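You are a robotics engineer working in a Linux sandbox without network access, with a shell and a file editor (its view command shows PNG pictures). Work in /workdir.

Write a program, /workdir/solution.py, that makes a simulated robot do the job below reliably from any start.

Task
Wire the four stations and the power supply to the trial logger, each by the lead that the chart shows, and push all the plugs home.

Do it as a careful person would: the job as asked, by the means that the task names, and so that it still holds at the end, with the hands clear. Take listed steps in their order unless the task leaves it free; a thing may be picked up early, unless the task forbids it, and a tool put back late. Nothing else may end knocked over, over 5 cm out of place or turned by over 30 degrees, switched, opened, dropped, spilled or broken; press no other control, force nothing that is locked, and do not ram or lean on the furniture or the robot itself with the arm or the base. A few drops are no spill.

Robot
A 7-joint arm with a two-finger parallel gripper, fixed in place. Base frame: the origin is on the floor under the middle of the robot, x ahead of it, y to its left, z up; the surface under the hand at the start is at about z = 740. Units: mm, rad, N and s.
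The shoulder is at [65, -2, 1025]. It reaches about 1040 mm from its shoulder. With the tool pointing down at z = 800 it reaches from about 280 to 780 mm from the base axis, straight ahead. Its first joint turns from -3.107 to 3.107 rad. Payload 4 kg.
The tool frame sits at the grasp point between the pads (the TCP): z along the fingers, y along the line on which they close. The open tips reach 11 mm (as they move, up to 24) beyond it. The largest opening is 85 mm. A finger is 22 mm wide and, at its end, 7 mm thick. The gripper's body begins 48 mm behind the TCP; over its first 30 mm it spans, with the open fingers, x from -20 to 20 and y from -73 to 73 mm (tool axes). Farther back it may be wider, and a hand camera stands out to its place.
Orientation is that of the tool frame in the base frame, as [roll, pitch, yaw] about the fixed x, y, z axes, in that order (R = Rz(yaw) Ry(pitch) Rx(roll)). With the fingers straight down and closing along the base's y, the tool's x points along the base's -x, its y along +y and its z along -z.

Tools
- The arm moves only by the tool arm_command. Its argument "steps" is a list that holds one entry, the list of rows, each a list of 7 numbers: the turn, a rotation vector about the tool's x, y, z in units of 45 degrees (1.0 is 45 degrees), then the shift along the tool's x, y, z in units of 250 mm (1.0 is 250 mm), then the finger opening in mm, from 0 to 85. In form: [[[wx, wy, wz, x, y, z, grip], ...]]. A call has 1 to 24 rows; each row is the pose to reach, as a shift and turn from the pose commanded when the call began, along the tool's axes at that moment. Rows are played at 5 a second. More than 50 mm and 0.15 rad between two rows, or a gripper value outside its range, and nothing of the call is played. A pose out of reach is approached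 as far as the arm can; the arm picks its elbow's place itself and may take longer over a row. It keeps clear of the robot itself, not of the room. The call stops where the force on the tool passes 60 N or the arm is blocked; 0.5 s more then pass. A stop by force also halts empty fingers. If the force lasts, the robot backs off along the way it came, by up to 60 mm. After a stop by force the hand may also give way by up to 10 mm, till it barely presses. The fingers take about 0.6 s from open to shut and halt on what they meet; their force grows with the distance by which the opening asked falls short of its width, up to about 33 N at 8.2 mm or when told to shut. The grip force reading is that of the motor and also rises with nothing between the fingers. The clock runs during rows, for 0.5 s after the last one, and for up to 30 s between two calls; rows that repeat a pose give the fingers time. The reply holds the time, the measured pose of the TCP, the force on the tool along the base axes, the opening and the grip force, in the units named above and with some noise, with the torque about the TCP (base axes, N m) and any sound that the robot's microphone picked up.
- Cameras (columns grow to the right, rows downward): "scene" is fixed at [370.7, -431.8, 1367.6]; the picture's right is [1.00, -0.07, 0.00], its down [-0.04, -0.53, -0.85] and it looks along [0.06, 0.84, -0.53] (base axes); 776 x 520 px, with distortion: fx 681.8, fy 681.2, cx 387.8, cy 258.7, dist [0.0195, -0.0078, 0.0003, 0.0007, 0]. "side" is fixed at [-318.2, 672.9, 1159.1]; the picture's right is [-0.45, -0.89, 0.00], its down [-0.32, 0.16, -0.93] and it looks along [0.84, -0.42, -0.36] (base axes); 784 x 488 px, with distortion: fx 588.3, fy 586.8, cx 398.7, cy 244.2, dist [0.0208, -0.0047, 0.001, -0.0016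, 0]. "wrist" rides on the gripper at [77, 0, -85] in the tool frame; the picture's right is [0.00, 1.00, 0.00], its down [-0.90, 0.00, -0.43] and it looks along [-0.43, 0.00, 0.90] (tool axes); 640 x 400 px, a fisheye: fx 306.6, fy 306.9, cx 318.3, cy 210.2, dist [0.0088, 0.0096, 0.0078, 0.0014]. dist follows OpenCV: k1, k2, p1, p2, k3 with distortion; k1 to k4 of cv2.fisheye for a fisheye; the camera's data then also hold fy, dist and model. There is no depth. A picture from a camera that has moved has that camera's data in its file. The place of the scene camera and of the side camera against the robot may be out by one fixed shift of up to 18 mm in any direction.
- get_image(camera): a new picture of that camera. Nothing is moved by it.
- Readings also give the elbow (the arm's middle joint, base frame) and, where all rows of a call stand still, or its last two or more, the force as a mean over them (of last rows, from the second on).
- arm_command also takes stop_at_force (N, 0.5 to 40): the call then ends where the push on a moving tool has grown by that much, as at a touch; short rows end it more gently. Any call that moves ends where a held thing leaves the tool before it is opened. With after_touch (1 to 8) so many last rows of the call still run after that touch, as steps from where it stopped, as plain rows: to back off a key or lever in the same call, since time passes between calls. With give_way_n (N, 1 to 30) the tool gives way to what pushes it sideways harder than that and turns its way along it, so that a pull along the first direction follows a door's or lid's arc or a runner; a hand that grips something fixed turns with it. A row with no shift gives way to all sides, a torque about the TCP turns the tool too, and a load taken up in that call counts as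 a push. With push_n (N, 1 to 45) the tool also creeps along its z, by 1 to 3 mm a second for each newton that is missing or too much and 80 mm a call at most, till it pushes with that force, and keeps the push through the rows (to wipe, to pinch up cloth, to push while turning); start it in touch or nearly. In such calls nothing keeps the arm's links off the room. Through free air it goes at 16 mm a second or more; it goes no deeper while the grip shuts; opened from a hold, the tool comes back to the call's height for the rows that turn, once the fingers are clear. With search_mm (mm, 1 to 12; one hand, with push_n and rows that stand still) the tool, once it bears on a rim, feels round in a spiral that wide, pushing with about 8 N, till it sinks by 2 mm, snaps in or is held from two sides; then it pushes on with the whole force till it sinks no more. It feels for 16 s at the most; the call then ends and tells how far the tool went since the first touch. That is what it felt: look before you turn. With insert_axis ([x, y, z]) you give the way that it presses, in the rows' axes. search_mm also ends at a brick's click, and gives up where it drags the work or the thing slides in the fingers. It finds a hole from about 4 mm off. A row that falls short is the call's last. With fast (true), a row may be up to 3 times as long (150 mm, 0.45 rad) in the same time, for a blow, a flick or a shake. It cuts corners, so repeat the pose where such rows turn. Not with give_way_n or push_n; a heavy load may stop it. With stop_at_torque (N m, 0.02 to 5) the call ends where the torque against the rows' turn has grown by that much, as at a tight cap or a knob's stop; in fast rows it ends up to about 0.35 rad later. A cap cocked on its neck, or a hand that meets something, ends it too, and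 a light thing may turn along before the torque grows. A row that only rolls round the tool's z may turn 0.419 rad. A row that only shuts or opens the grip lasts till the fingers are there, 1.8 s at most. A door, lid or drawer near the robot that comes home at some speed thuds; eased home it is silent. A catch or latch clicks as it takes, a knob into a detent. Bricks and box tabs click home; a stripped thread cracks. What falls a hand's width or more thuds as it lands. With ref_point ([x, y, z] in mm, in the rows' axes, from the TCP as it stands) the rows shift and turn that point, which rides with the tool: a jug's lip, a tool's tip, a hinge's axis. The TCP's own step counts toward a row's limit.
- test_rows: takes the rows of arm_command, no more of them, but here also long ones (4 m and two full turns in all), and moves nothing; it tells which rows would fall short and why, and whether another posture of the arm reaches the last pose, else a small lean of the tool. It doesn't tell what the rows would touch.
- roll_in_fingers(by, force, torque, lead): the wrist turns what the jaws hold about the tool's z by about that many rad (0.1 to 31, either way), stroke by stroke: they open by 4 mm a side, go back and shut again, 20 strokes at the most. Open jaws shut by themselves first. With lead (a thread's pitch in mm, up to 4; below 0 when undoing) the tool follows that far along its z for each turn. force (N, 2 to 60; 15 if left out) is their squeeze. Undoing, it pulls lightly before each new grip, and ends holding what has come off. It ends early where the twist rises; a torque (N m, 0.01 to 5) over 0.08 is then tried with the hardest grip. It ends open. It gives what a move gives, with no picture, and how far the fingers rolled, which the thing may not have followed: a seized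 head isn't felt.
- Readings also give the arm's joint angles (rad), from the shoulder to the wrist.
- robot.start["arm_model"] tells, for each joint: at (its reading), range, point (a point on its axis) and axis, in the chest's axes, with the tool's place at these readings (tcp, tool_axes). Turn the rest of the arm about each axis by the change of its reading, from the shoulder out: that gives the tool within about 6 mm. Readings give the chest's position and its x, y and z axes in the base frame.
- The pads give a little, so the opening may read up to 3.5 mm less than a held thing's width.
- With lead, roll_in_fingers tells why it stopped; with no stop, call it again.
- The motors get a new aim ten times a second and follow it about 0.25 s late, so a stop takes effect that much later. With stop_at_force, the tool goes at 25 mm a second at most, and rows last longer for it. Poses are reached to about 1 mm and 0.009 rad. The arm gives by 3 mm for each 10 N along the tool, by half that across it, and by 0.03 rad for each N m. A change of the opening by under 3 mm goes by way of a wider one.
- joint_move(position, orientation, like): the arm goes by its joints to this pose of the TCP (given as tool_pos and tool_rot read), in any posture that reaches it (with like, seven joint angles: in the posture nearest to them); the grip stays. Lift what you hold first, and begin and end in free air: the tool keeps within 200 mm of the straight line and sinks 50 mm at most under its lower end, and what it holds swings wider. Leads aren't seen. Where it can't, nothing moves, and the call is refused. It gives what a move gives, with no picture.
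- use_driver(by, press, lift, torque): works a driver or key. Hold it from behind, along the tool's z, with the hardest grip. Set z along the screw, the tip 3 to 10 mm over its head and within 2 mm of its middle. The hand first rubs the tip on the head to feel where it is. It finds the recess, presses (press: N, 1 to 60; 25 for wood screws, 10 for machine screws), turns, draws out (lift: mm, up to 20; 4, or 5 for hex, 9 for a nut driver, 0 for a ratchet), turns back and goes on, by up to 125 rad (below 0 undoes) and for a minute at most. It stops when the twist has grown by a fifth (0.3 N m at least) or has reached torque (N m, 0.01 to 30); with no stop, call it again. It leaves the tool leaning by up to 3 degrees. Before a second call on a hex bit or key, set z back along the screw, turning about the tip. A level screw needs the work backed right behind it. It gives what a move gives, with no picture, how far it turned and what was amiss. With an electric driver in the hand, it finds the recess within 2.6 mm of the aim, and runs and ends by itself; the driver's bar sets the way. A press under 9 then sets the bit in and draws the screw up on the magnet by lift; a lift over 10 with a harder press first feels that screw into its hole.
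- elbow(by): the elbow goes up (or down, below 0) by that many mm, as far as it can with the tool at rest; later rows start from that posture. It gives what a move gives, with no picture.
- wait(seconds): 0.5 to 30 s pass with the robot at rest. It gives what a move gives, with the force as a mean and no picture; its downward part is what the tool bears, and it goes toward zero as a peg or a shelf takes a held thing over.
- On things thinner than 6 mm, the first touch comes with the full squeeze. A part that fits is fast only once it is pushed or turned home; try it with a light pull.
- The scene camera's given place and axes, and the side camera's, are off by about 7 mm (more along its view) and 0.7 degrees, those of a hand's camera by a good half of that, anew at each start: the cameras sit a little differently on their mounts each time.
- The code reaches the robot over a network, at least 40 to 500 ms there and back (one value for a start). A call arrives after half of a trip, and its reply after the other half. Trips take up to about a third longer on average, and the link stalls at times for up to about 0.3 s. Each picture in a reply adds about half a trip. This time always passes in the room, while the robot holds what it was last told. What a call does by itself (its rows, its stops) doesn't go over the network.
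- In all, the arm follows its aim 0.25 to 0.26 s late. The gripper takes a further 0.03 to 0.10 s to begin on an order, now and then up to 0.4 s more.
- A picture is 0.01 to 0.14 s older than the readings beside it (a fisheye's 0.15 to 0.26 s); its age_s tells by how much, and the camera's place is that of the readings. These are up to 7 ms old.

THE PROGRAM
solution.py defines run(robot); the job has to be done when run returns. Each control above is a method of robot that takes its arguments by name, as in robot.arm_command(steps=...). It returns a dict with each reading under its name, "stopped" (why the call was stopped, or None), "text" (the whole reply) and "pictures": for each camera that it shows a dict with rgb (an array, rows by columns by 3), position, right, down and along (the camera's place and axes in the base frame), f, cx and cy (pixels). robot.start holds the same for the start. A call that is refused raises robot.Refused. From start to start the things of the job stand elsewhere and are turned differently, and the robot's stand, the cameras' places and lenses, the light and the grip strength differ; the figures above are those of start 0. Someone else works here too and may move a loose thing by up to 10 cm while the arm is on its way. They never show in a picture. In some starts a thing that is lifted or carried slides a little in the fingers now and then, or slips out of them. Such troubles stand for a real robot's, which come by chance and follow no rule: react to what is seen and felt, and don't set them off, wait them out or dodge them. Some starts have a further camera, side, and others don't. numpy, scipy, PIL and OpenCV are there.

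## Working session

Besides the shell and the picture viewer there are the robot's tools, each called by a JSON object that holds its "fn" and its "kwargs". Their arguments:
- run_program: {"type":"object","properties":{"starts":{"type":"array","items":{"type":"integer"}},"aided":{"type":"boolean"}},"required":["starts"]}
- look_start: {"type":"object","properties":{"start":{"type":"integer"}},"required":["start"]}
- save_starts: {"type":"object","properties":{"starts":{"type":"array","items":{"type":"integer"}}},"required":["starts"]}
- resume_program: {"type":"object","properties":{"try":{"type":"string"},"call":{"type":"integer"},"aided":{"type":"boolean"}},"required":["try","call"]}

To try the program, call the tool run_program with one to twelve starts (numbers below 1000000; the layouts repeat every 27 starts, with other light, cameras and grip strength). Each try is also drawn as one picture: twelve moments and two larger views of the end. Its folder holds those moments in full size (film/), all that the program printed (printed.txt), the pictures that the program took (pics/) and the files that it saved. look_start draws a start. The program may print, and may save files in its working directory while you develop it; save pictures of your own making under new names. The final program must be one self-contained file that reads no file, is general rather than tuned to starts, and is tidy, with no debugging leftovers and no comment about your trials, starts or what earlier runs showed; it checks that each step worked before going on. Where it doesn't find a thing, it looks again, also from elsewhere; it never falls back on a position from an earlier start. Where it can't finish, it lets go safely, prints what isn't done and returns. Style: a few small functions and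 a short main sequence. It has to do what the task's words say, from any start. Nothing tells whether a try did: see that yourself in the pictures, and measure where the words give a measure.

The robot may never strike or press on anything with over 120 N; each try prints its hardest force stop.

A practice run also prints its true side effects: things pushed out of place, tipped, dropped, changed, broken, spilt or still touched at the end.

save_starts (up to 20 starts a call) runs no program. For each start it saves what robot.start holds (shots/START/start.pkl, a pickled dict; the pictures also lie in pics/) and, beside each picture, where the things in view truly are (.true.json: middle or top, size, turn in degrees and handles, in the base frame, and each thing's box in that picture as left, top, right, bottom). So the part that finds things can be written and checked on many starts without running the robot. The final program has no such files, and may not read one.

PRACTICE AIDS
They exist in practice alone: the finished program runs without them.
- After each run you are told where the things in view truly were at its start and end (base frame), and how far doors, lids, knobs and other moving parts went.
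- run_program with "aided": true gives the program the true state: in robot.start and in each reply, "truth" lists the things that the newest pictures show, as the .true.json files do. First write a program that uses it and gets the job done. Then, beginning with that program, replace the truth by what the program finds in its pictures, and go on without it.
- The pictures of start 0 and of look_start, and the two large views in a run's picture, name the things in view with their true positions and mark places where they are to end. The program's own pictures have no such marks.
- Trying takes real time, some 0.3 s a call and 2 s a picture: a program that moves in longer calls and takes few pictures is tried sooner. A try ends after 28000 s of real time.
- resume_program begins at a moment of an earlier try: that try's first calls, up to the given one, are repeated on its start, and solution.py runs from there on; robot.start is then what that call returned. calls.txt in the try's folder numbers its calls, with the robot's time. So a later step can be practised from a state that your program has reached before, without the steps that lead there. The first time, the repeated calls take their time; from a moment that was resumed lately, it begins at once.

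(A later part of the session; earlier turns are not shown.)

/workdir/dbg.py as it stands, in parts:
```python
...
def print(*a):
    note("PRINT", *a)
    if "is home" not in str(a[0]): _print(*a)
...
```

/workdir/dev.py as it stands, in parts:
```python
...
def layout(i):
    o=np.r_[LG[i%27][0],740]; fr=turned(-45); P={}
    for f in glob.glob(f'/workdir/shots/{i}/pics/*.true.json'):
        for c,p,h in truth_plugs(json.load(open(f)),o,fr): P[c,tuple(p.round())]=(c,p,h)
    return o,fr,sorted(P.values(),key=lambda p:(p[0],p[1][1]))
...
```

```bash
cd /workdir && cat src/e_work.py dbg.py mk.sh sm.py t5.py
```

```text
# ---------------------------------------------------------------- looking and handling

def go(arm, bench, pos, angles, lowest, load=np.zeros((0, 3))):
    """Go up to the lowest free height and across to above pos; load are held points in the tool frame."""
    points = np.vstack([hand_points(5 * round(arm.gap / 5 + 0.5)), load])
    turn, shares = arm.unwound(pos, angles) - arm.angles, np.linspace(0, 1, 40)
    for height in np.arange(lowest, lowest + 250, 10):
        start, end = (np.r_[p[:2], max(p[2], height)] for p in (arm.pos, pos))
        if all(bench.clear(start + s * (end - start) + points @ hand_axes(arm.angles + s * turn).T - 6 * Z)
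               for s in shares):
            break
    if not ((start[2] < arm.pos[2] + 2 or arm.move(start)) and arm.move(end, angles)):
        raise Trouble("the hand was stopped on its way")


def travel(arm, bench, pos, angles, flipped, opening):
    """Take the empty hand to above a pose, with the wrist the given way round."""
    if arm.pos[2] < OVER_CABLES - 5:
        arm.move(np.r_[arm.pos[:2], OVER_CABLES])
    if flipped != arm.flipped:
        go(arm, bench, HUB, (INWARD, 15, 0), OVER_CABLES)
        arm.repose(HUB, (INWARD, 15, 0), flipped)
    arm.grip = float(opening)
    go(arm, bench, pos, angles, OVER_CABLES)


def look(arm, bench, place, height=185, z=3):
    """A view from straight above a place, or from as near to that as the arm gets."""
    angles = (INWARD, 0, 0)
    for share in np.arange(0, 1, 0.05):
        pos = np.array([place[0], place[1] + 70, height]) * [1 - share, 1, 1] - [0, 100 * share, 0]
        sides = [flipped for flipped in wrists(arm) if arm.reaches(pos, angles, flipped)]
        if sides and bench.fits(pos - 10 * Z, angles, 85):
            break
    travel(arm, bench, pos, angles, sides[0], 85)
    return View(arm.shoot(), bench, z)


def find_loose(arm, bench):
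    """Look for the loose plugs, in front of the boxes first and farther off while some are missing."""
    found = []
    first = sorted([(-170, -145), (170, -145)], key=lambda place: abs(place[0] - arm.pos[0]))
    for count, place in enumerate(first + [(-100, 110), (0, -200), (-340, -50), (340, -50), (110, 110)]):
        view = look(arm, bench, place, 230)
        bench.note_cables(view)
        found += [plug._replace(score=plug.score - 0.1 * bench.failures(plug))
                  for colour in KINDS if bench.free(colour) for plug in view.plugs(colour)
                  if plug.pos[1] < max(LOGGER[1], 1.8 * place[1])]
        bench.loose = [plug for colour in KINDS
                       for plug in distinct([p for p in found if p.colour == colour])[:len(bench.free(colour))]]
        sure = sum(plug.score + 0.05 * bench.failures(plug) > 0.55 for plug in bench.loose)
        if count and (sure == len(bench.free()) or sure >= 3):
            break
    return bench.loose


def inspect(arm, bench, plug):
    """Look at a plug from straight above, for its exact place and what lies round it."""
    for _ in range(3):
        view = look(arm, bench, plug.pos)
        bench.note_cables(view)
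        exact = max(distinct(view.plugs(plug.colour)), default=None,
                    key=lambda p: p.score - np.linalg.norm(p.pos - plug.pos) / 60)
        if exact is None or np.linalg.norm(exact.pos - plug.pos) > 120:
            break
        bench.loose = [exact] + [p for p in bench.loose if p is not plug and np.linalg.norm(p.pos - exact.pos) > 13]
        if np.linalg.norm(exact.pos - plug.pos) < 15:
            bench.chart_heights(without=exact)
            return exact
        plug = exact
    raise Trouble(f"the {plug.colour} plug is not where it was seen")


def pick(arm, bench, grip, flipped):
    """Lower the fingers gently round a thing and shut them on it."""
    travel(arm, bench, grip.pos, grip.angles, flipped, grip.width + PLAY)
    above = grip.pos + 16 * Z
    if not arm.move(above, grip.angles, step=20, stop_at_force=6):
        raise Trouble("the hand met something above the lead")
    arm.settle(above, grip.angles)
    arm.move(grip.pos, grip.angles, step=4, stop_at_force=4)
    if np.linalg.norm(arm.pos - grip.pos) > 3:
        raise Trouble("the fingers did not get down beside the lead")
    arm.set_grip(0)
    return grip._replace(offset=(grip.offset + (grip.pos - arm.pos) @ arm.axes) * [1, 0, 1])


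def check_hold(arm, plug):
    if abs(arm.gap - KINDS[plug.colour].width) > 1.6:
        raise Trouble(f"the {plug.colour} plug is not rightly in the fingers (gap {arm.gap} mm)")


def carry(arm, bench, plug, grip, pos, angles):
    """Take the held plug, low, to above a pose of the hand."""
    body = grid((-25, -8, -7), (BODY / 2 + KINDS[plug.colour].pin, 8, -7), 8)
    load = body @ turned(plug.heading - grip.angles[0]).T @ hand_axes((0, grip.angles[1], 0)) + grip.offset
    go(arm, bench, pos, angles, max(pos[2], grip.pos[2]) + 22, load)
    check_hold(arm, plug)


def let_go(arm):
    """Open a little, so as to leave the neighbours alone, and lift the hand off."""
    arm.set_grip(min(arm.gap + PLAY, 85) if arm.grip == 0 else arm.grip)
    arm.move(np.r_[arm.pos[:2], max(arm.pos[2] + 20, OVER_CABLES)], step=20)


def put_down(arm, bench, plug, grip, pose):
    carry(arm, bench, plug, grip, *pose)
    arm.move(*pose, step=10, stop_at_force=3)
    let_go(arm)


def push_home(arm, kind, pos, angles):
    """Feel the held plug into the socket ahead and push it home; True if it is then fast."""
    arm.heard = ""
    on_rim = not arm.move(pos - (kind.pin - 5) * Y, angles, step=3, stop_at_force=3)
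    search = {"search_mm": 6} if on_rim else {}
    arm.play([(arm.pos, arm.axes)] * 3, push_n=PUSH, insert_axis=(Y @ arm.axes).tolist(), **search)
    if "snap" not in arm.heard and arm.pos[1] > pos[1] - kind.pin + 3:
        arm.move(arm.pos + (pos[1] + 10 - arm.pos[1]) * Y, step=3, stop_at_force=PUSH)
    if "snap" in arm.heard:
        return True
    arm.move(arm.pos - 2 * Y)
    return not arm.move(arm.pos - (kind.pin + 12) * Y, step=3, stop_at_force=5)


def transfer(arm, bench, plug, socket, grip, flipped):
    """Take a plug to its socket; if it won't go in, lay it down to be taken afresh."""
    kind = KINDS[plug.colour]
    grip = pick(arm, bench, grip, flipped)
    check_hold(arm, plug)
    angles = seat_pose(arm, bench, grip, socket, flipped)
    angles = np.array([INWARD, grip.angles[1], 0]) if angles is None else angles[1]
    pos = socket.pos - (BODY / 2 + 0.8) * Y - hand_axes(angles) @ grip.offset
    front = pos - (kind.pin + 14) * Y
    carry(arm, bench, plug, grip, front, angles)
    if arm.move(front, angles, step=10, stop_at_force=8):
        arm.settle(front, angles)
        check_hold(arm, plug)
        if push_home(arm, kind, pos, angles):
            bench.filled.add(socket)
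            return let_go(arm)
    held = plug._replace(pos=np.r_[arm.pos[:2], plug.pos[2]], heading=INWARD)
    grip = grip._replace(pos=arm.pos, angles=angles)
    pose = plan_put_down(arm, bench, held, grip, flipped, (INWARD, INWARD - 35, INWARD + 35))
    if pose:
        put_down(arm, bench, held, grip, pose)
    raise Trouble(f"the {plug.colour} plug did not go into {socket.name}")


def bring_out(arm, bench, plug):
    """Move a plug that can't be wired from where it lies: by its body, or else by its cable."""
    turn = np.clip(wrap(INWARD - plug.heading), -40, 40)
    for reverse in (False, True) if bench.failures(plug) % 4 < 3 else ():
        for grip, flipped in itertools.product(itertools.islice(body_grips(bench, plug, reverse), 3), wrists(arm)):
            pose = arm.reaches(grip.pos, grip.angles, flipped) \
                and plan_put_down(arm, bench, plug, grip, flipped, (plug.heading + turn,))
            if pose:
                pick(arm, bench, grip, flipped)
                check_hold(arm, plug)
                return put_down(arm, bench, plug, grip, pose)
    plan = plan_drag(arm, bench, plug)
    if plan is None:
        raise Trouble(f"there is no room to take hold of the {plug.colour} lead")
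    grip, flipped, shift = plan
    pick(arm, bench, grip, flipped)
    if not 1 < arm.gap < CABLE + 2:
        raise Trouble(f"the {plug.colour} cable is not rightly in the fingers (gap {arm.gap} mm)")
    arm.move(grip.pos + 18 * Z)
    arm.move(grip.pos + 18 * Z + shift, step=10, stop_at_force=6)
    arm.move(arm.pos - 12 * Z, step=6, stop_at_force=3)
    let_go(arm)


def wire_next(arm, bench):
    """Wire one loose plug, or else bring it to where it can be wired from."""
    plug, socket = choose(arm, bench)
    try:
        plug = inspect(arm, bench, plug)
        plan = bench.failures(plug) % 4 < 2 and plan_transfer(arm, bench, plug, socket)
        if plan:
            transfer(arm, bench, plug, socket, *plan[:2])
            print(f"{plug.colour} plug is home in {socket.name}")
        else:
            bench.failed.append(plug)       # counts against this spot if the plug stays there
            bring_out(arm, bench, plug)
            print(f"{plug.colour} plug brought into the open")
    except Trouble as trouble:
        print(f"will try again: {trouble}")
        bench.failed.append(plug)
        let_go(arm)


def push_again(arm, bench, socket, out):
    """Take hold of a plug that stands out of its socket and push it home."""
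    point, offset = socket.pos - (BODY / 2 + out) * Y, np.array([-4, 0, TIP - 4])
    for tilt, flipped in itertools.product((15, 22, 29), wrists(arm)):
        angles = np.array([INWARD, tilt, 0])
        grip = Grip(point - hand_axes(angles) @ offset, angles, KINDS[socket.colour].width, offset, 0)
        if arm.reaches(grip.pos + out * Y, angles, flipped):
            with contextlib.suppress(Trouble):
                pick(arm, bench, grip, flipped)
                arm.move(arm.pos + (out + 10) * Y, step=3, stop_at_force=PUSH)
            return let_go(arm)


def check_sockets(arm, bench):
    """Look at every socket from above and push in what stands out; True if all were home."""
    outs = {}
    for side in (1, 0, -1):
        group = [s for s in bench.sockets if np.sign(int(s.pos[0] / (LOGGER[0] / 2))) == side]
        view = look(arm, bench, np.mean([s.pos for s in group], axis=0) - BODY * Y, z=SOCKET_Z)
        outs |= {s: view.standing_out(s) for s in group}
    bench.filled = {s for s, out in outs.items() if out < KINDS[s.colour].pin + 4}
    bench.chart_heights()
    usual = np.clip(np.median(list(outs.values())), -2, 2)
    proud = [s for s in bench.filled if outs[s] > usual + 2.2]
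    for socket in proud:
        print(f"the plug in {socket.name} stands out by {outs[socket] - usual:.0f} mm")
        push_again(arm, bench, socket, outs[socket] - usual)
    return not proud and not bench.free()


def wire_all(arm, bench):
    checks = 0
    for _ in range(45):
        if bench.free() and find_loose(arm, bench):
            wire_next(arm, bench)
        elif check_sockets(arm, bench):
            return
        elif (checks := checks + 1) == 4:
            break
    raise Trouble("not wired or not home: " + (", ".join(s.name for s in bench.free()) or "see above"))


def run(robot):
    arm = Arm(robot)
    try:
        find_logger(arm)
        bench = Bench(calibrate(arm), find_stations(arm), find_edge(arm))
        wire_all(arm, bench)
        print("All ten plugs are home.")
    except (Trouble, robot.Refused) as trouble:
        print(f"NOT DONE: {trouble}")
        let_go(arm)


# ==== development appendix
import pickle, traceback, builtins
np.set_printoptions(precision=1, suppress=True, linewidth=220)
LOG = open("log.txt", "w")
def note(*a):
    builtins.print(*a, file=LOG, flush=True)
_print = builtins.print
def print(*a):
    note("PRINT", *a)
    if "is home" not in str(a[0]): _print(*a)
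_play, _shoot, _repose, _lsq = Arm.play, Arm.shoot, Arm.repose, least_squares
import sys
def who():
    f = sys._getframe(2); out = []
    while f and f.f_code.co_name not in ("run", "_run") and len(out) < 4:
        out.append(f.f_code.co_name); f = f.f_back
    return "<".join(out)
def state(s):
    r = s.reading
    return (f"t{r['t']:.0f} p{s.pos} a{s.angles} F{np.array(r.get('mean force', r['ft_force'])) @ s.frame} gap {s.gap} q{np.array(r['joint angles'])}"
            f" {r.get('heard', '')} {r.get('the tool went since the first touch', '')} {str(r['stopped'] or '')[:90]}")
def play(s, poses, **o):
    ok = _play(s, poses, **o); note(who(), state(s)); return ok
def repose(s, *a):
    _repose(s, *a); note("REPOSE", who(), state(s))
NP = [0]
class Spy:
    def __init__(s, robot): s.r = robot; s.truth = None
    def __getattr__(s, k): return getattr(s.r, k)
    def get_image(s, **k):
        r = s.r.get_image(**k); s.truth = r.get("truth"); return r
def shoot(s):
    shot = _shoot(s); NP[0] += 1
    d = dict(shot.data); d["png"] = cv2.imencode(".png", d.pop("rgb"))[1]
    pickle.dump(dict(data=d, origin=s.origin, frame=s.frame, mount=s.mount, truth=s.robot.truth, who=who(), pos=s.pos, angles=s.angles, gap=s.gap), open(f"s{NP[0]:03d}.pkl", "wb"))
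    note("SHOT", NP[0], who()); return shot
Arm.play, Arm.shoot, Arm.repose = play, shoot, repose
_inspect, _choose, _pick = inspect, choose, pick
def truth_err(arm, p):
    T = arm.robot.truth; T = T["things"] if isinstance(T, dict) else T; out = []
    for t in T or []:
        if t["name"] == p.colour + " plug":
            h = t["yaw"] + 90; c = (np.array(t["centre"]) - (t["size"][2] / 2 - 25) * way(h) - arm.origin) @ arm.frame
            h += 45; out.append((np.linalg.norm(c - p.pos), (p.pos - c) @ turned(h), round(wrap(p.heading - h)), t["tilt"]))
    return min(out, key=lambda o: o[0])[1:] if out else ""
def inspect(arm, bench, plug):
    p = _inspect(arm, bench, plug); c = trace(bench.cables[p.colour], p); note("INSPECT", p.colour, p.pos, round(p.heading), round(p.score, 2), "cable", len(c), "err", truth_err(arm, p))
    pickle.dump(dict(plug=tuple(p), loose=[tuple(q) for q in bench.loose], filled=[tuple(q) for q in bench.filled], cable=c, failed=[tuple(q) for q in bench.failed], flipped=arm.flipped, edge=bench.edge, origin=arm.origin, frame=arm.frame,
                     cables={k: cv2.imencode(".png", np.uint8(v * 255))[1] for k, v in bench.cables.items()}), open(f"b{NP[0]:03d}.pkl", "wb"))
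    return p
def choose(arm, bench):
    p, s = _choose(arm, bench); note("LOOSE", " ".join(f"{q.colour[0]}({q.pos[0]:.0f},{q.pos[1]:.0f},{q.heading:.0f},{q.score:.2f})" for q in bench.loose), "->", p.colour, s.name); return p, s
def pick(arm, bench, grip, flipped):
    note("GRIP", grip.pos, grip.angles, grip.offset, flipped); return _pick(arm, bench, grip, flipped)
_out = View.standing_out
def standing_out(v, s):
    o = _out(v, s); note("OUT", s.name, o); return o
View.standing_out = standing_out
_edge = find_edge
def find_edge(arm):
    e = _edge(arm); note("EDGE", e, arm.origin, arm.mount); return e
_run = run
def run(robot):
    try:
        _run(Spy(robot))
    except Exception:
        print(traceback.format_exc()[-900:])
#!/bin/bash
cd /workdir; (for f in "$@"; do cat $f; done) > solution.py; python3 -m py_compile solution.py && wc -l solution.py
import sys,re
# summary of a run's log: sm.py RUN [t0 t1 for full lines]
L=open(sys.argv[1]+'/log.txt').read().split('\n'); t=0; shot=0
full=[float(x) for x in sys.argv[2:4]]
for l in L:
    m=re.search(r' t(\d+) p\[',l)
    if m: t=int(m[1])
    if l.startswith('SHOT'): shot=int(l.split()[1])
    l=re.sub(r'\[\s+','[',re.sub(r'  +',' ',l)).replace('array','')
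    if full:
        if full[0]<=t<=full[1]: print(re.sub(r'<(wire_next|wire_all)','',l).replace('pick<pick','pick').replace('stopped in row','STOP').replace('the force on the tool changed by as much as was asked','force')[:200])
    elif l.startswith('LOOSE'): print(f'\n{t}s #{shot}',l.split('->')[1],end=' ')
    elif l.startswith('INSPECT'): print(f'#{shot}',' '.join(l.split()[2:]).replace('cable','c'),end=' ')
    elif l.startswith('GRIP'): print('G',re.findall(r'\[[^]]*\]',l)[1],l[-5:].strip()[0],end=' ')
    elif l.startswith('PRINT'): print('=>','ok' if 'is home' in l else l[6:].replace('will try again: the ','')[:60],end='')
    elif l.startswith('EDGE'): print(l[:90],end='')
    elif l.startswith('OUT'): print(' '+l.split()[-1],end='')
print()
from dev import *
R=sys.argv[1]; ims=[]; b=bench0()
for k in sys.argv[2:]:
    s=load(f'{R}/s{int(k):03d}.pkl'); v=View(s,b,3); P=[p for c in KINDS for p in distinct(v.plugs(c))]
    print(k,' '.join(f"{q.colour[0]}({q.pos[0]:.0f},{q.pos[1]:.0f},{q.heading:.0f},{q.score:.2f})" for q in P))
    a,m=paint(v,P); x=int(np.clip(s.pos[0]+580-330,0,500)); ims.append(np.hstack([np.pad(s.rgb,((0,40),(0,0),(0,0))),a[160:,x:x+660],m[160:,x:x+660]]))
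cv2.imwrite('view/a.png',cv2.resize(np.vstack(ims),None,fx=.85,fy=.85,interpolation=cv2.INTER_AREA)[...,::-1])
```

```bash
cd /workdir && cat dev.py && ls runs && python3 sm.py runs/010_start3 && python3 t5.py runs/010_start3 11 12 13
```

```text
import pickle,json,glob,os,sys
exec(''.join(open(f).read() for f in sorted(glob.glob('/workdir/src/*.py'))))
np.set_printoptions(precision=1,suppress=True,linewidth=200)
def load(f):
    d=pickle.load(open(f,'rb')); d['data']['rgb']=cv2.imdecode(d['data']['png'],1)
    s=Shot(d['data'],d['origin'],d['frame']).remount(d['mount']); s.d=d; return s
def truth_plugs(things,origin,frame):
    out=[]
    things=things['things'] if isinstance(things,dict) else things
    for t in things or []:
        if t['name'].endswith(' plug'):
            h=t['yaw']+90; c=np.array(t['centre'])-(t['size'][2]/2-25)*turned(h)[:,0]
            out.append((t['name'][:-5],(c-origin)@frame,wrap(h-np.degrees(np.arctan2(frame[1,0],frame[0,0])))))
    return out
LG=pickle.load(open('/workdir/lg.pkl','rb'))
def layout(i):
    o=np.r_[LG[i%27][0],740]; fr=turned(-45); P={}
    for f in glob.glob(f'/workdir/shots/{i}/pics/*.true.json'):
        for c,p,h in truth_plugs(json.load(open(f)),o,fr): P[c,tuple(p.round())]=(c,p,h)
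    return o,fr,sorted(P.values(),key=lambda p:(p[0],p[1][1]))
ST=[np.array([x,67,40.]) for x in (-305,-205,200,300,400)]
COL=dict(red=(255,0,0),yellow=(255,255,0),green=(0,255,0),blue=(60,90,255),white=(255,255,255))
def paint(v,plugs=()):
    rgb,_=v.shot.flatten(np.r_[MAP_CORNER,v.z],X,Y,MAP_SIZE)
    m=sum(v.masks[c][...,None]*COL[c] for c in COL).clip(0,255).astype(np.uint8).copy()
    for p in plugs:
        a=p.pos[:2]-MAP_CORNER; cv2.line(m,tuple(map(int,a)),tuple(map(int,a+40*turned(p.heading)[:2,0])),(255,0,255),1)
    return rgb.astype(np.uint8)[::-1],m[::-1]

def bench0(): return Bench(list(np.outer(np.arange(-2,3)*40,X)+40*Z),ST,-195)
def fake_arm(o,fr,flipped=True):
    class R: start=pickle.load(open('/workdir/shots/0/start.pkl','rb'))
    a=Arm(R); a.origin,a.frame=o,fr; a.reading=dict(a.reading); a.reading['joint angles']=[0,0,0,0,0,-1 if flipped else 1,0]; return a
003_start0
004_start0
005_start0
008_start0
008_start5
008_start8
009_start0
010_start17
010_start19
010_start3
010_start7
EDGE -194 [516.5 304.5 739.7] [-1.4 -0.5 -0.5 -0.5 -0.2 0.1]
58s #12  white POWER => white plug is not where it was seen
78s #15  white POWER => white plug is not where it was seen
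96s #18  blue READER #19 [174.6 -100.1 6. ] 165 0.9 c 50 err (([0.1, -1.4, -0.3]), -1, 90) G [165.5 15. 0. ] T => ok
147s #21  blue DATA #22 [165.7 -135.1 6. ] 165 0.9 c 50 err (([-0.3, -1.2, -0.3]), 0, 90) G [165.4 15. 0. ] T => ok
191s #24  white POWER => white plug is not where it was seen
210s #27  green FORCE #28 [-41.7 -157.1 7. ] -11 0.9 c 50 err (([-0.4, 0.6, -0.3]), 1, 90) G [-11.4 15. 0. ] F => ok
267s #30  green CH 3 #31 [32.7 -127.3 7. ] 46 0.9 c 50 err (([0.5, 0.6, -0.3]), 0, 90) G [46.3 15. 0. ] F => ok
310s #33  red TOUCH #34 [-85.4 -60.1 7. ] -17 0.88 c 46 err (([4.7, -9.1, -0.3]), 63, 90) G [-16.7 8. 0. ] F => ok
352s #36  red CH 1 #37 [-84.9 -40.5 7. ] -5 0.89 c 50 err (([-0.8, 1.1, -0.3]), 0, 90) G [-5. 15. -13.] F => ok
415s #40  white DC IN => Traceback (most recent call last):
11 r(-85,-60,-14,0.87) r(-83,-25,2,0.87) r(-248,-20,166,0.49) r(-178,-34,-8,0.47) y(-205,40,19,0.89) y(-234,-0,31,0.83) g(-41,-158,-11,0.89) g(-37,-122,-10,0.85) b(167,-136,165,0.81) b(176,-101,164,0.80) w(71,-122,-163,0.84) w(-153,197,173,0.68) w(-29,198,7,0.62) w(124,196,-163,0.59) w(-52,196,-1,0.55) w(-70,196,180,0.54) w(-104,197,177,0.54)
12 r(-89,-59,-15,0.82) r(-86,-24,2,0.79) r(-299,-12,166,0.56) r(-183,-32,-7,0.50) r(-263,-23,-15,0.45) y(-208,41,21,0.79) y(-237,-0,31,0.74) g(-40,-121,-12,0.80) g(-44,-157,-11,0.78) b(175,-100,165,0.91) b(166,-135,165,0.90) w(129,198,6,0.72) w(-134,197,-9,0.68) w(-177,200,179,0.60) w(103,197,180,0.57) w(39,198,180,0.57) w(84,197,1,0.54)
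13 r(-88,-59,-15,0.83) r(-85,-25,2,0.81) r(-339,-6,169,0.64) r(-320,-10,170,0.51) r(-184,-33,-7,0.50) r(-295,-13,-8,0.50) y(-207,40,20,0.81) y(-237,-1,30,0.77) g(-39,-122,-12,0.85) g(-43,-157,-12,0.83) b(167,-135,165,0.88) b(176,-101,165,0.88) w(127,199,12,0.70) w(-71,198,171,0.67) w(-36,196,2,0.56) w(3,195,3,0.55) w(36,195,3,0.55) w(112,194,-2,0.54)
```

View /workdir/view/a.png

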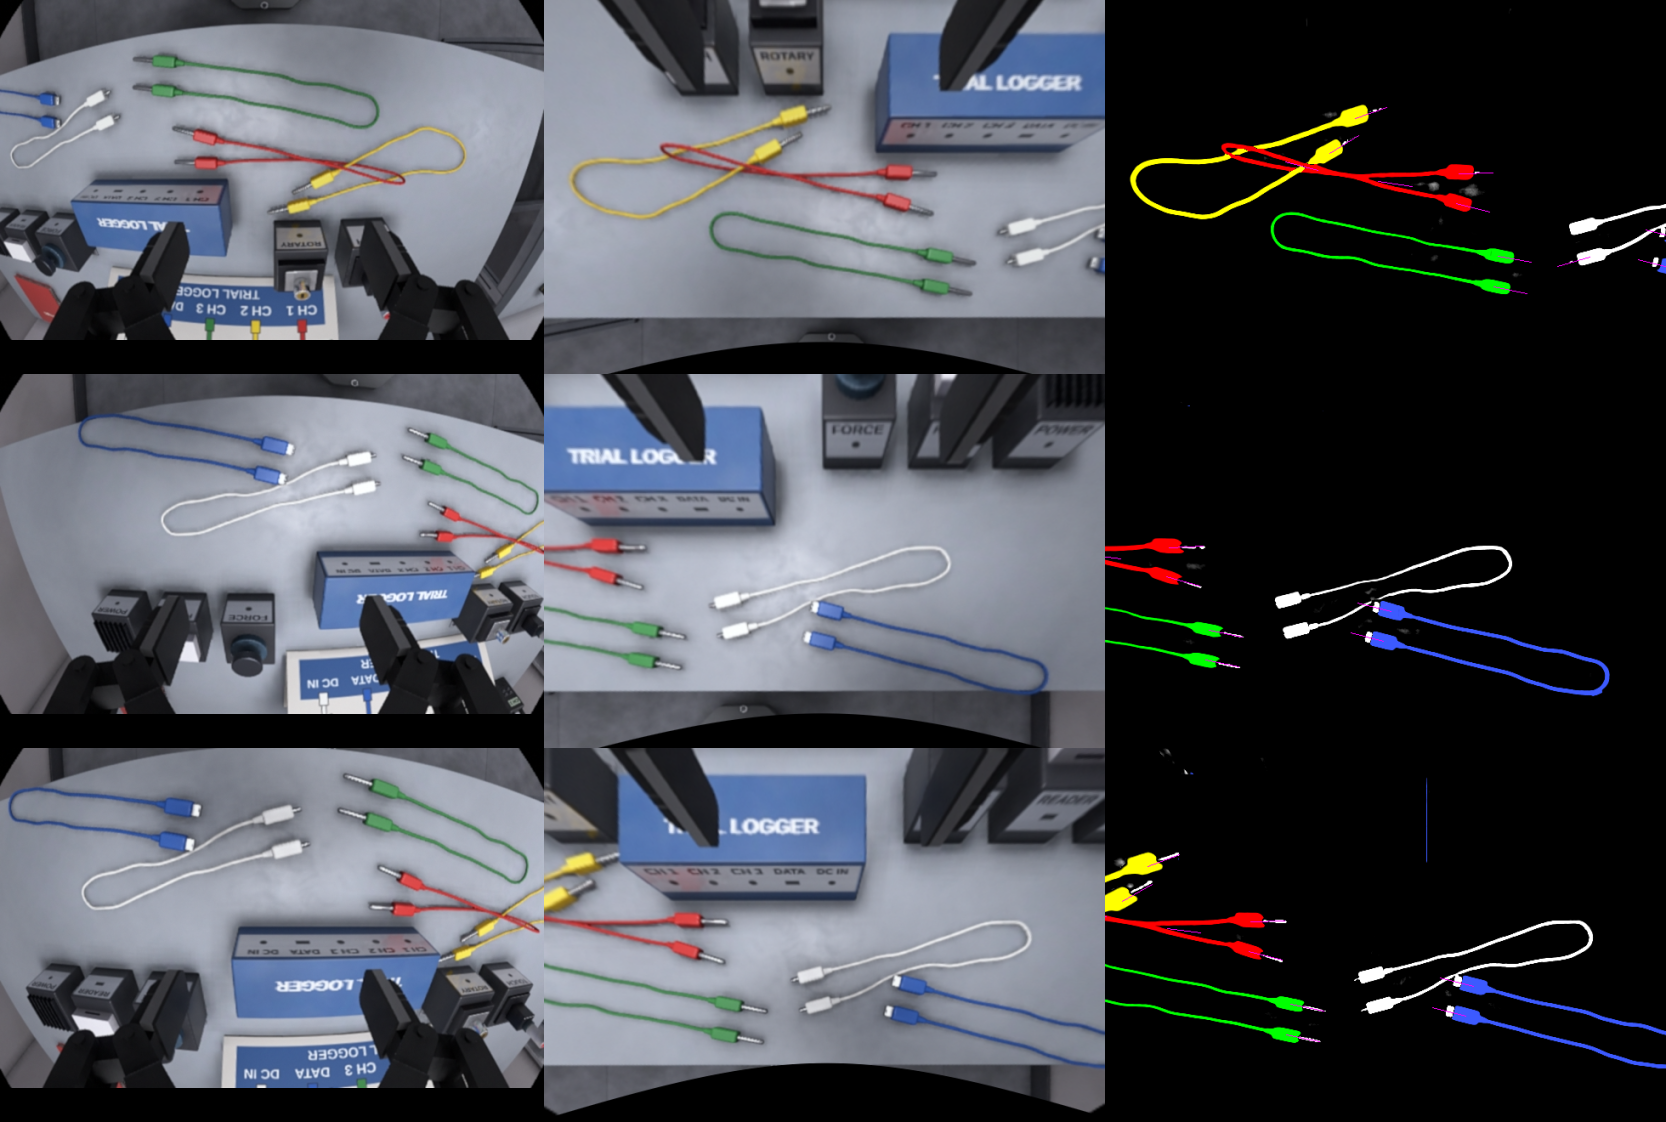

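```bash
cd /workdir && cat t4.py; python3 - <<'E'
from dev import *
for i in range(27):
    o,fr,P=layout(i)
    print(i,o[:2].round(),' '.join(f"{c[0]}({p[0]:.0f},{p[1]:.0f},{h:.0f})" for c,p,h in P))
E
```

```text
from dev import *
for i in range(27):
    o,fr,P=layout(i); o=o-fr@(6*Y); arm=fake_arm(o,fr); b=bench0(); t=time.time()
    b.loose=[Plug(c,np.r_[p[0],p[1]+6,KINDS[c].height/2],h,1) for c,p,h in P]; s=''
    while b.loose:
        p,k=choose(arm,b); b.chart_heights(without=p); plan=plan_transfer(arm,b,p,k)
        if plan:
            g,f,(sp,sa)=plan; arm.reading['joint angles'][5]=-1 if f else 1
            s+=f" {p.colour[0]}{k.name[:1] if abs(k.pos[0])>100 else 'l'}{'' if f else '~'}"+(f"[{g.angles[1]:.0f},{g.angles[2]:.0f}]" if g.cost else '')+(f"r{sa[2]:.0f}" if sa[2] else '')
        else: s+=f" **{p.colour[0]}{k.name[:1]}({p.pos[0]:.0f},{p.pos[1]:.0f},{p.heading:.0f}){int(any(body_grips(b,p)))}{int(any(body_grips(b,p,True)))}"
        b.filled.add(k); b.loose=[q for q in b.loose if q is not p]
    print(i,f'{time.time()-t:.0f}s',s)
0 [447. 373.] b(47,-167,177) b(49,-131,176) g(-75,-148,6) g(-79,-112,6) r(-74,-74,-4) r(-72,-38,-4) w(173,-15,-161) w(160,18,-161) y(-195,-7,-10) y(-189,29,-10)
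1 [444. 367.] b(120,-153,-174) b(117,-117,-174) g(-68,-142,-10) g(-67,-108,-1) r(-109,-66,-1) r(-103,-35,1) w(42,-123,-162) w(31,-89,-162) y(-205,-1,-10) y(-199,34,-10)
2 [546. 265.] b(119,-158,-176) b(117,-122,-176) g(-57,-156,11) g(-64,-121,11) r(-36,-68,6) r(-40,-33,6) w(103,-73,-168) w(95,-37,-168) y(-181,-9,6) y(-185,27,6)
3 [513. 304.] b(167,-133,166) b(176,-99,166) g(-40,-155,-12) g(-35,-119,-12) r(-75,-51,-80) r(-75,-14,-68) w(69,-121,-165) w(59,-86,-165) y(-232,1,29) y(-203,42,16)
4 [447. 307.] b(79,-163,-164) b(75,-124,-175) g(-103,-163,-6) g(-100,-127,-6) r(-113,-82,-2) r(-114,-46,-1) w(155,-33,164) w(164,4,166) y(-205,-16,6) y(-207,19,7)
5 [555. 352.] b(85,-182,-177) b(102,-153,-173) g(-70,-166,-11) g(-63,-130,-11) r(-66,-84,-6) r(-62,-49,-6) w(40,-105,161) w(54,-71,164) y(-182,-11,-10) y(-177,24,-10)
6 [556. 279.] b(37,-161,-156) b(22,-127,-156) g(-103,-160,10) g(-109,-125,10) r(-32,-73,-5) r(-28,-37,-5) w(122,-83,179) w(122,-48,179) y(-192,-23,2) y(-193,13,2)
7 [592. 225.] b(106,-159,-169) b(118,-127,-168) g(-99,-154,9) g(-105,-119,9) r(-59,-76,5) r(-62,-39,5) w(53,-68,172) w(66,-37,171) y(-95,135,-12) y(-88,170,-12)
8 [487. 273.] b(73,-164,-179) b(72,-128,-179) g(-47,-151,7) g(-52,-115,7) r(-66,-78,-2) r(-64,-42,-2) w(48,-85,-163) w(38,-50,-163) y(-209,-22,-7) y(-204,13,-7)
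9 [549. 268.] b(96,-153,-168) b(88,-118,-168) g(-91,-168,1) g(-91,-132,1) r(-62,-69,-9) r(-57,-33,-9) w(155,-12,169) w(162,23,169) y(-173,-7,2) y(-174,29,2)
10 [549. 346.] b(115,-166,172) b(120,-131,172) g(-40,-167,7) g(-45,-131,7) r(-59,-70,7) r(-64,-34,7) w(168,-24,173) w(173,11,173) y(-173,-16,-1) y(-173,20,-1)
11 [478. 261.] b(162,-143,-157) b(151,-113,-163) g(-73,-142,-3) g(-72,-107,0) r(-38,-58,-18) r(-41,-17,-10) w(151,-63,-167) w(139,-29,-171) y(-209,2,10) y(-214,37,10)
12 [478. 342.] b(154,-133,170) b(161,-99,170) g(-57,-154,-18) g(-46,-121,-18) r(-22,-71,-8) r(-16,-36,-8) w(71,-71,159) w(83,-37,159) y(-185,-21,2) y(-186,16,2)
13 [534. 376.] b(77,-170,176) b(82,-135,176) g(-60,-165,11) g(-67,-130,11) r(-83,-79,-6) r(-79,-43,-6) w(107,-87,170) w(115,-52,164) y(-217,-17,-26) y(-201,16,-26)
14 [511. 306.] b(27,-163,-176) b(36,-126,-180) g(-65,-152,-6) g(-62,-116,-6) r(-72,-69,1) r(-109,-39,-3) w(122,-74,163) w(114,-39,168) y(-198,-14,14) y(-202,20,14)
15 [486. 280.] b(83,-172,164) b(93,-137,164) g(-38,-162,-14) g(-31,-125,-11) r(-59,-88,-2) r(-62,-53,0) w(77,-83,-175) w(74,-46,-175) y(-178,-17,-22) y(-164,16,-22)
16 [441. 301.] b(14,-150,167) b(23,-115,167) g(-77,-147,-3) g(-75,-111,-3) r(-92,-69,-3) r(-91,-33,-3) w(117,-67,-146) w(97,-37,-146) y(-192,-2,-10) y(-185,34,-10)
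17 [547. 261.] b(42,-154,175) b(38,-119,171) g(-133,-147,-15) g(-134,-108,-21) r(-109,-69,-9) r(-100,-35,-2) w(65,-76,168) w(78,-44,161) y(-205,14,0) y(-206,50,0)
18 [484. 336.] b(73,-155,-179) b(72,-119,-179) g(-122,-157,2) g(-122,-121,2) r(-151,-77,2) r(-152,-41,2) w(4,-61,178) w(5,-25,178) y(-203,5,6) y(-206,41,6)
19 [516. 373.] b(118,-156,-168) b(126,-122,-164) g(-149,-154,7) g(-153,-118,7) r(-143,-73,-3) r(-142,-37,-3) w(121,-67,148) w(143,-37,148) y(-26,-63,20) y(-38,-29,20)
20 [541. 375.] b(154,-156,-171) b(149,-121,-171) g(-94,-172,-19) g(-66,-136,-10) r(-89,-96,17) r(-89,-60,16) w(140,-32,170) w(147,3,170) y(-175,-22,-1) y(-174,14,-1)
21 [520. 297.] b(152,-156,-158) b(138,-122,-158) g(-172,-140,-11) g(-175,-118,-19) r(-73,-77,1) r(-69,-42,4) w(158,-32,-175) w(155,4,-175) y(-61,131,4) y(-64,167,4)
22 [513. 373.] b(105,-147,150) b(123,-116,150) g(-123,-160,11) g(-130,-125,11) r(-97,-75,-1) r(-97,-40,-1) w(82,-65,-176) w(80,-29,-176) y(-159,-6,-4) y(-157,30,-4)
23 [447. 307.] b(70,-168,-180) b(71,-132,-180) g(-82,-160,-4) g(-80,-124,-4) r(-53,-74,-11) r(-46,-38,-11) w(40,-86,179) w(40,-51,179) y(-171,-3,-4) y(-168,33,-4)
24 [519. 307.] b(153,-161,-157) b(139,-128,-157) g(-75,-159,11) g(-82,-123,11) r(-87,-80,4) r(-90,-44,4) w(6,-105,146) w(27,-75,146) y(-197,1,5) y(-201,37,5)
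25 [490. 330.] b(42,-151,177) b(44,-115,177) g(-84,-152,2) g(-86,-117,2) r(-114,-78,4) r(-117,-42,4) w(139,-73,-156) w(125,-40,-156) y(-187,2,-5) y(-183,38,-5)
26 [562. 336.] b(118,-167,173) b(121,-131,173) g(-23,-101,-8) g(-19,-66,-8) r(-127,-81,0) r(-127,-45,0) w(100,-73,176) w(102,-37,176) y(-186,-8,-9) y(-180,29,-9)
```

```bash
cd /workdir && python3 sm.py runs/010_start19; python3 sm.py runs/010_start7; python3 sm.py runs/010_start17
```

```text
EDGE -195 [515.3 375. 739.3] [3.7 -2.8 -3.9 -0.3 0. 0.3]
63s #12  white POWER #13 [143.5 -38.4 7. ] 148 0.92 c 43 err (([0.7, 1.3, -0.7]), 0, 90) G [147.8 15. 0. ] T => ok
107s #15  white DC IN #16 [121.5 -68.7 7. ] 146 0.93 c 50 err (([0.7, 1.3, -0.7]), 0, 90) G [146. 15. 0.] T => ok
148s #18  blue READER #19 [115. -133.1 6. ] 175 0.88 c 50 err (([0.3, 0.1, -0.7]), 0, 90) G [175.3 8. -19. ] T => blue plug is not rightly in the fingers (gap 0.0 mm)
180s #21  blue DATA #22 [118.8 -166.6 6. ] -171 0.79 c 50 err (([0.1, 0.2, -0.7]), 0, 90) G [-171. 8. 19.] T => blue plug is not rightly in the fingers (gap 0.0 mm)
211s #24  green FORCE #25 [-147.4 -155.1 7. ] 8 0.9 c 50 err (([-0.9, -0.1, -0.7]), 1, 90) G [7.6 15. 0. ] F => ok
267s #27  blue READER #28 [113. -136.3 6. ] 176 0.74 c 50 err (([0.2, -0.2, -0.7]), -1, 90) G [176.3 8. -19. ] T => blue plug is not rightly in the fingers (gap 0.2 mm)
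341s #30  blue READER #31 [271.9 38.8 6. ] 87 0.92 c 50 err (([0.1, 0.7, -0.7]), -1, 90) G [87.2 15. 0. ] T => ok
380s #33  blue DATA #34 [145.9 -139.3 6. ] 168 0.84 c 50 err (([0.4, 0.8, -0.7]), 0, 90) G [168.4 15. 0. ] T => ok
422s #36  red TOUCH #37 [-140.5 -38.1 7. ] -2 0.87 c 50 err (([-0.1, -0.1, -0.7]), 1, 90) G [-1.9 15. 0. ] T => ok
468s #39  green CH 3 #40 [49.1 -135.6 7. ] 165 0.91 c 50 err (([0.6, 0.9, -0.7]), -1, 90) G [165.4 15. 0. ] T => ok
510s #42  red CH 1 #43 [-204. -74.1 7. ] 26 0.89 c 50 err (([-0.1, 0.5, -0.7]), 1, 90) G [25.7 15. 0. ] T => ok
551s #45  yellow ROTARY #46 [-125.5 -11.2 7. ] 12 0.62 c 27 err (([-0.1, 0.4, -0.7]), 0, 90) G [11.7 2. -13. ] T => fingers did not get down beside the lead=> Traceback (most recent call last):
EDGE -194 [586.2 232.6 739.5] [1.3 0.4 2.4 -0.1 -0.1 -0.2]
58s #13  white POWER #14 [62. -70.7 7. ] 173 0.93 c 50 err (([0.4, 0.9, -0.5]), 1, 90) G [172.5 15. 0. ] T => ok
97s #16  white DC IN #17 [179.1 -67.9 7. ] 158 0.92 c 50 err (([0.5, 1. , -0.5]), 1, 90) G [157.6 15. 0. ] T => ok
130s #19  blue READER #20 [110. -133.1 6. ] -175 0.9 c 50 err (([-0.6, 0.2, -0.5]), 0, 90) G [-175.1 15. -13. ] T => ok
182s #22  blue DATA #23 [117.9 -160.2 6. ] -164 0.89 c 50 err (([-0. , 0.3, -0.5]), 0, 90) G [-164.1 15. 0. ] T => ok
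221s #25  green FORCE #26 [-89.2 -156. 7. ] 9 0.9 c 50 err (([0.3, -0.6, -0.5]), 0, 90) G [8.8 15. 0. ] T => ok
260s #28  green CH 3 #29 [-92. -121.5 7. ] 154 0.9 c 50 err (([0.5, 1. , -0.5]), 0, 90) G [153.6 15. 0. ] T => ok
299s #32  red TOUCH #33 [-52.9 -41.2 7. ] 5 0.9 c 50 err (([-0.1, -0.9, -0.5]), 0, 90) G [4.6 15. -7. ] T => ok
340s #36  red CH 1 #37 [-148.5 -78.9 7. ] 28 0.9 c 50 err (([-0. , -0.4, -0.5]), 1, 90) G [27.8 15. 0. ] T => ok
378s #40  yellow ROTARY => Traceback (most recent call last):
EDGE -194 [551. 267.7 739.7] [2.3 3. -7.3 0.1 0.2 0.2]
53s #12  white POWER #13 [79.8 -52.2 7. ] 162 0.92 c 50 err (([-0.4, 0.8, -0.3]), 1, 90) G [161.6 15. 0. ] T => ok
96s #15  white DC IN #16 [74.7 -85.7 7. ] 165 0.92 c 50 err (([0.6, 0.6, -0.3]), 0, 90) G [164.8 15. 0. ] T => ok
132s #18  blue DATA #19 [43.8 -162.6 6. ] 175 0.88 c 50 err (([-0.7, 0.2, -0.3]), 0, 90) G [174.7 15. 0. ] T => ok
173s #21  blue READER #22 [33.2 -124.2 6. ] -172 0.89 c 50 err (([-0.5, 0.8, -0.3]), 0, 90) G [-171.8 15. 0. ] T => ok
214s #24  green FORCE #25 [-131. -154.2 7. ] -14 0.9 c 50 err (([0.5, 0.1, -0.3]), 1, 90) G [-14.3 15. 0. ] F => ok
284s #27  green CH 3 #28 [-20.6 -53. 7. ] 26 0.89 c 14 err (([0.5, -0.3, -0.3]), 0, 84) G [25.7 15. -7. ] T => ok
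321s #30  red TOUCH #31 [-92.5 -40.2 7. ] 65 0.9 c 50 err (([0.6, -0.1, -0.3]), 0, 90) G [65.4 15. 0. ] T => ok
359s #33  red CH 1 #34 [48.5 -115.5 7. ] 24 0.89 c 50 err (([0.2, -0.8, -0.3]), 0, 86) G [24. 15. 0.] T => ok
397s #36  yellow CH 2 #37 [-203.5 6.4 7. ] 0 0.85 c 50 err (([-0.2, -0.1, -0.3]), 0, 90) G [0.4 15. 0. ] T => ok
439s #39  yellow ROTARY #40 [-169.3 47.8 7. ] 85 0.91 c 50 err (([-0.4, -0.3, -0.3]), 1, 90) G [84.9 15. 0. ] T => ok -2.0 -1.0 -0.5 -1.5 -1.5 -2.0 -1.0 -1.0 -1.0 -1.5=> All ten plugs are home.
```

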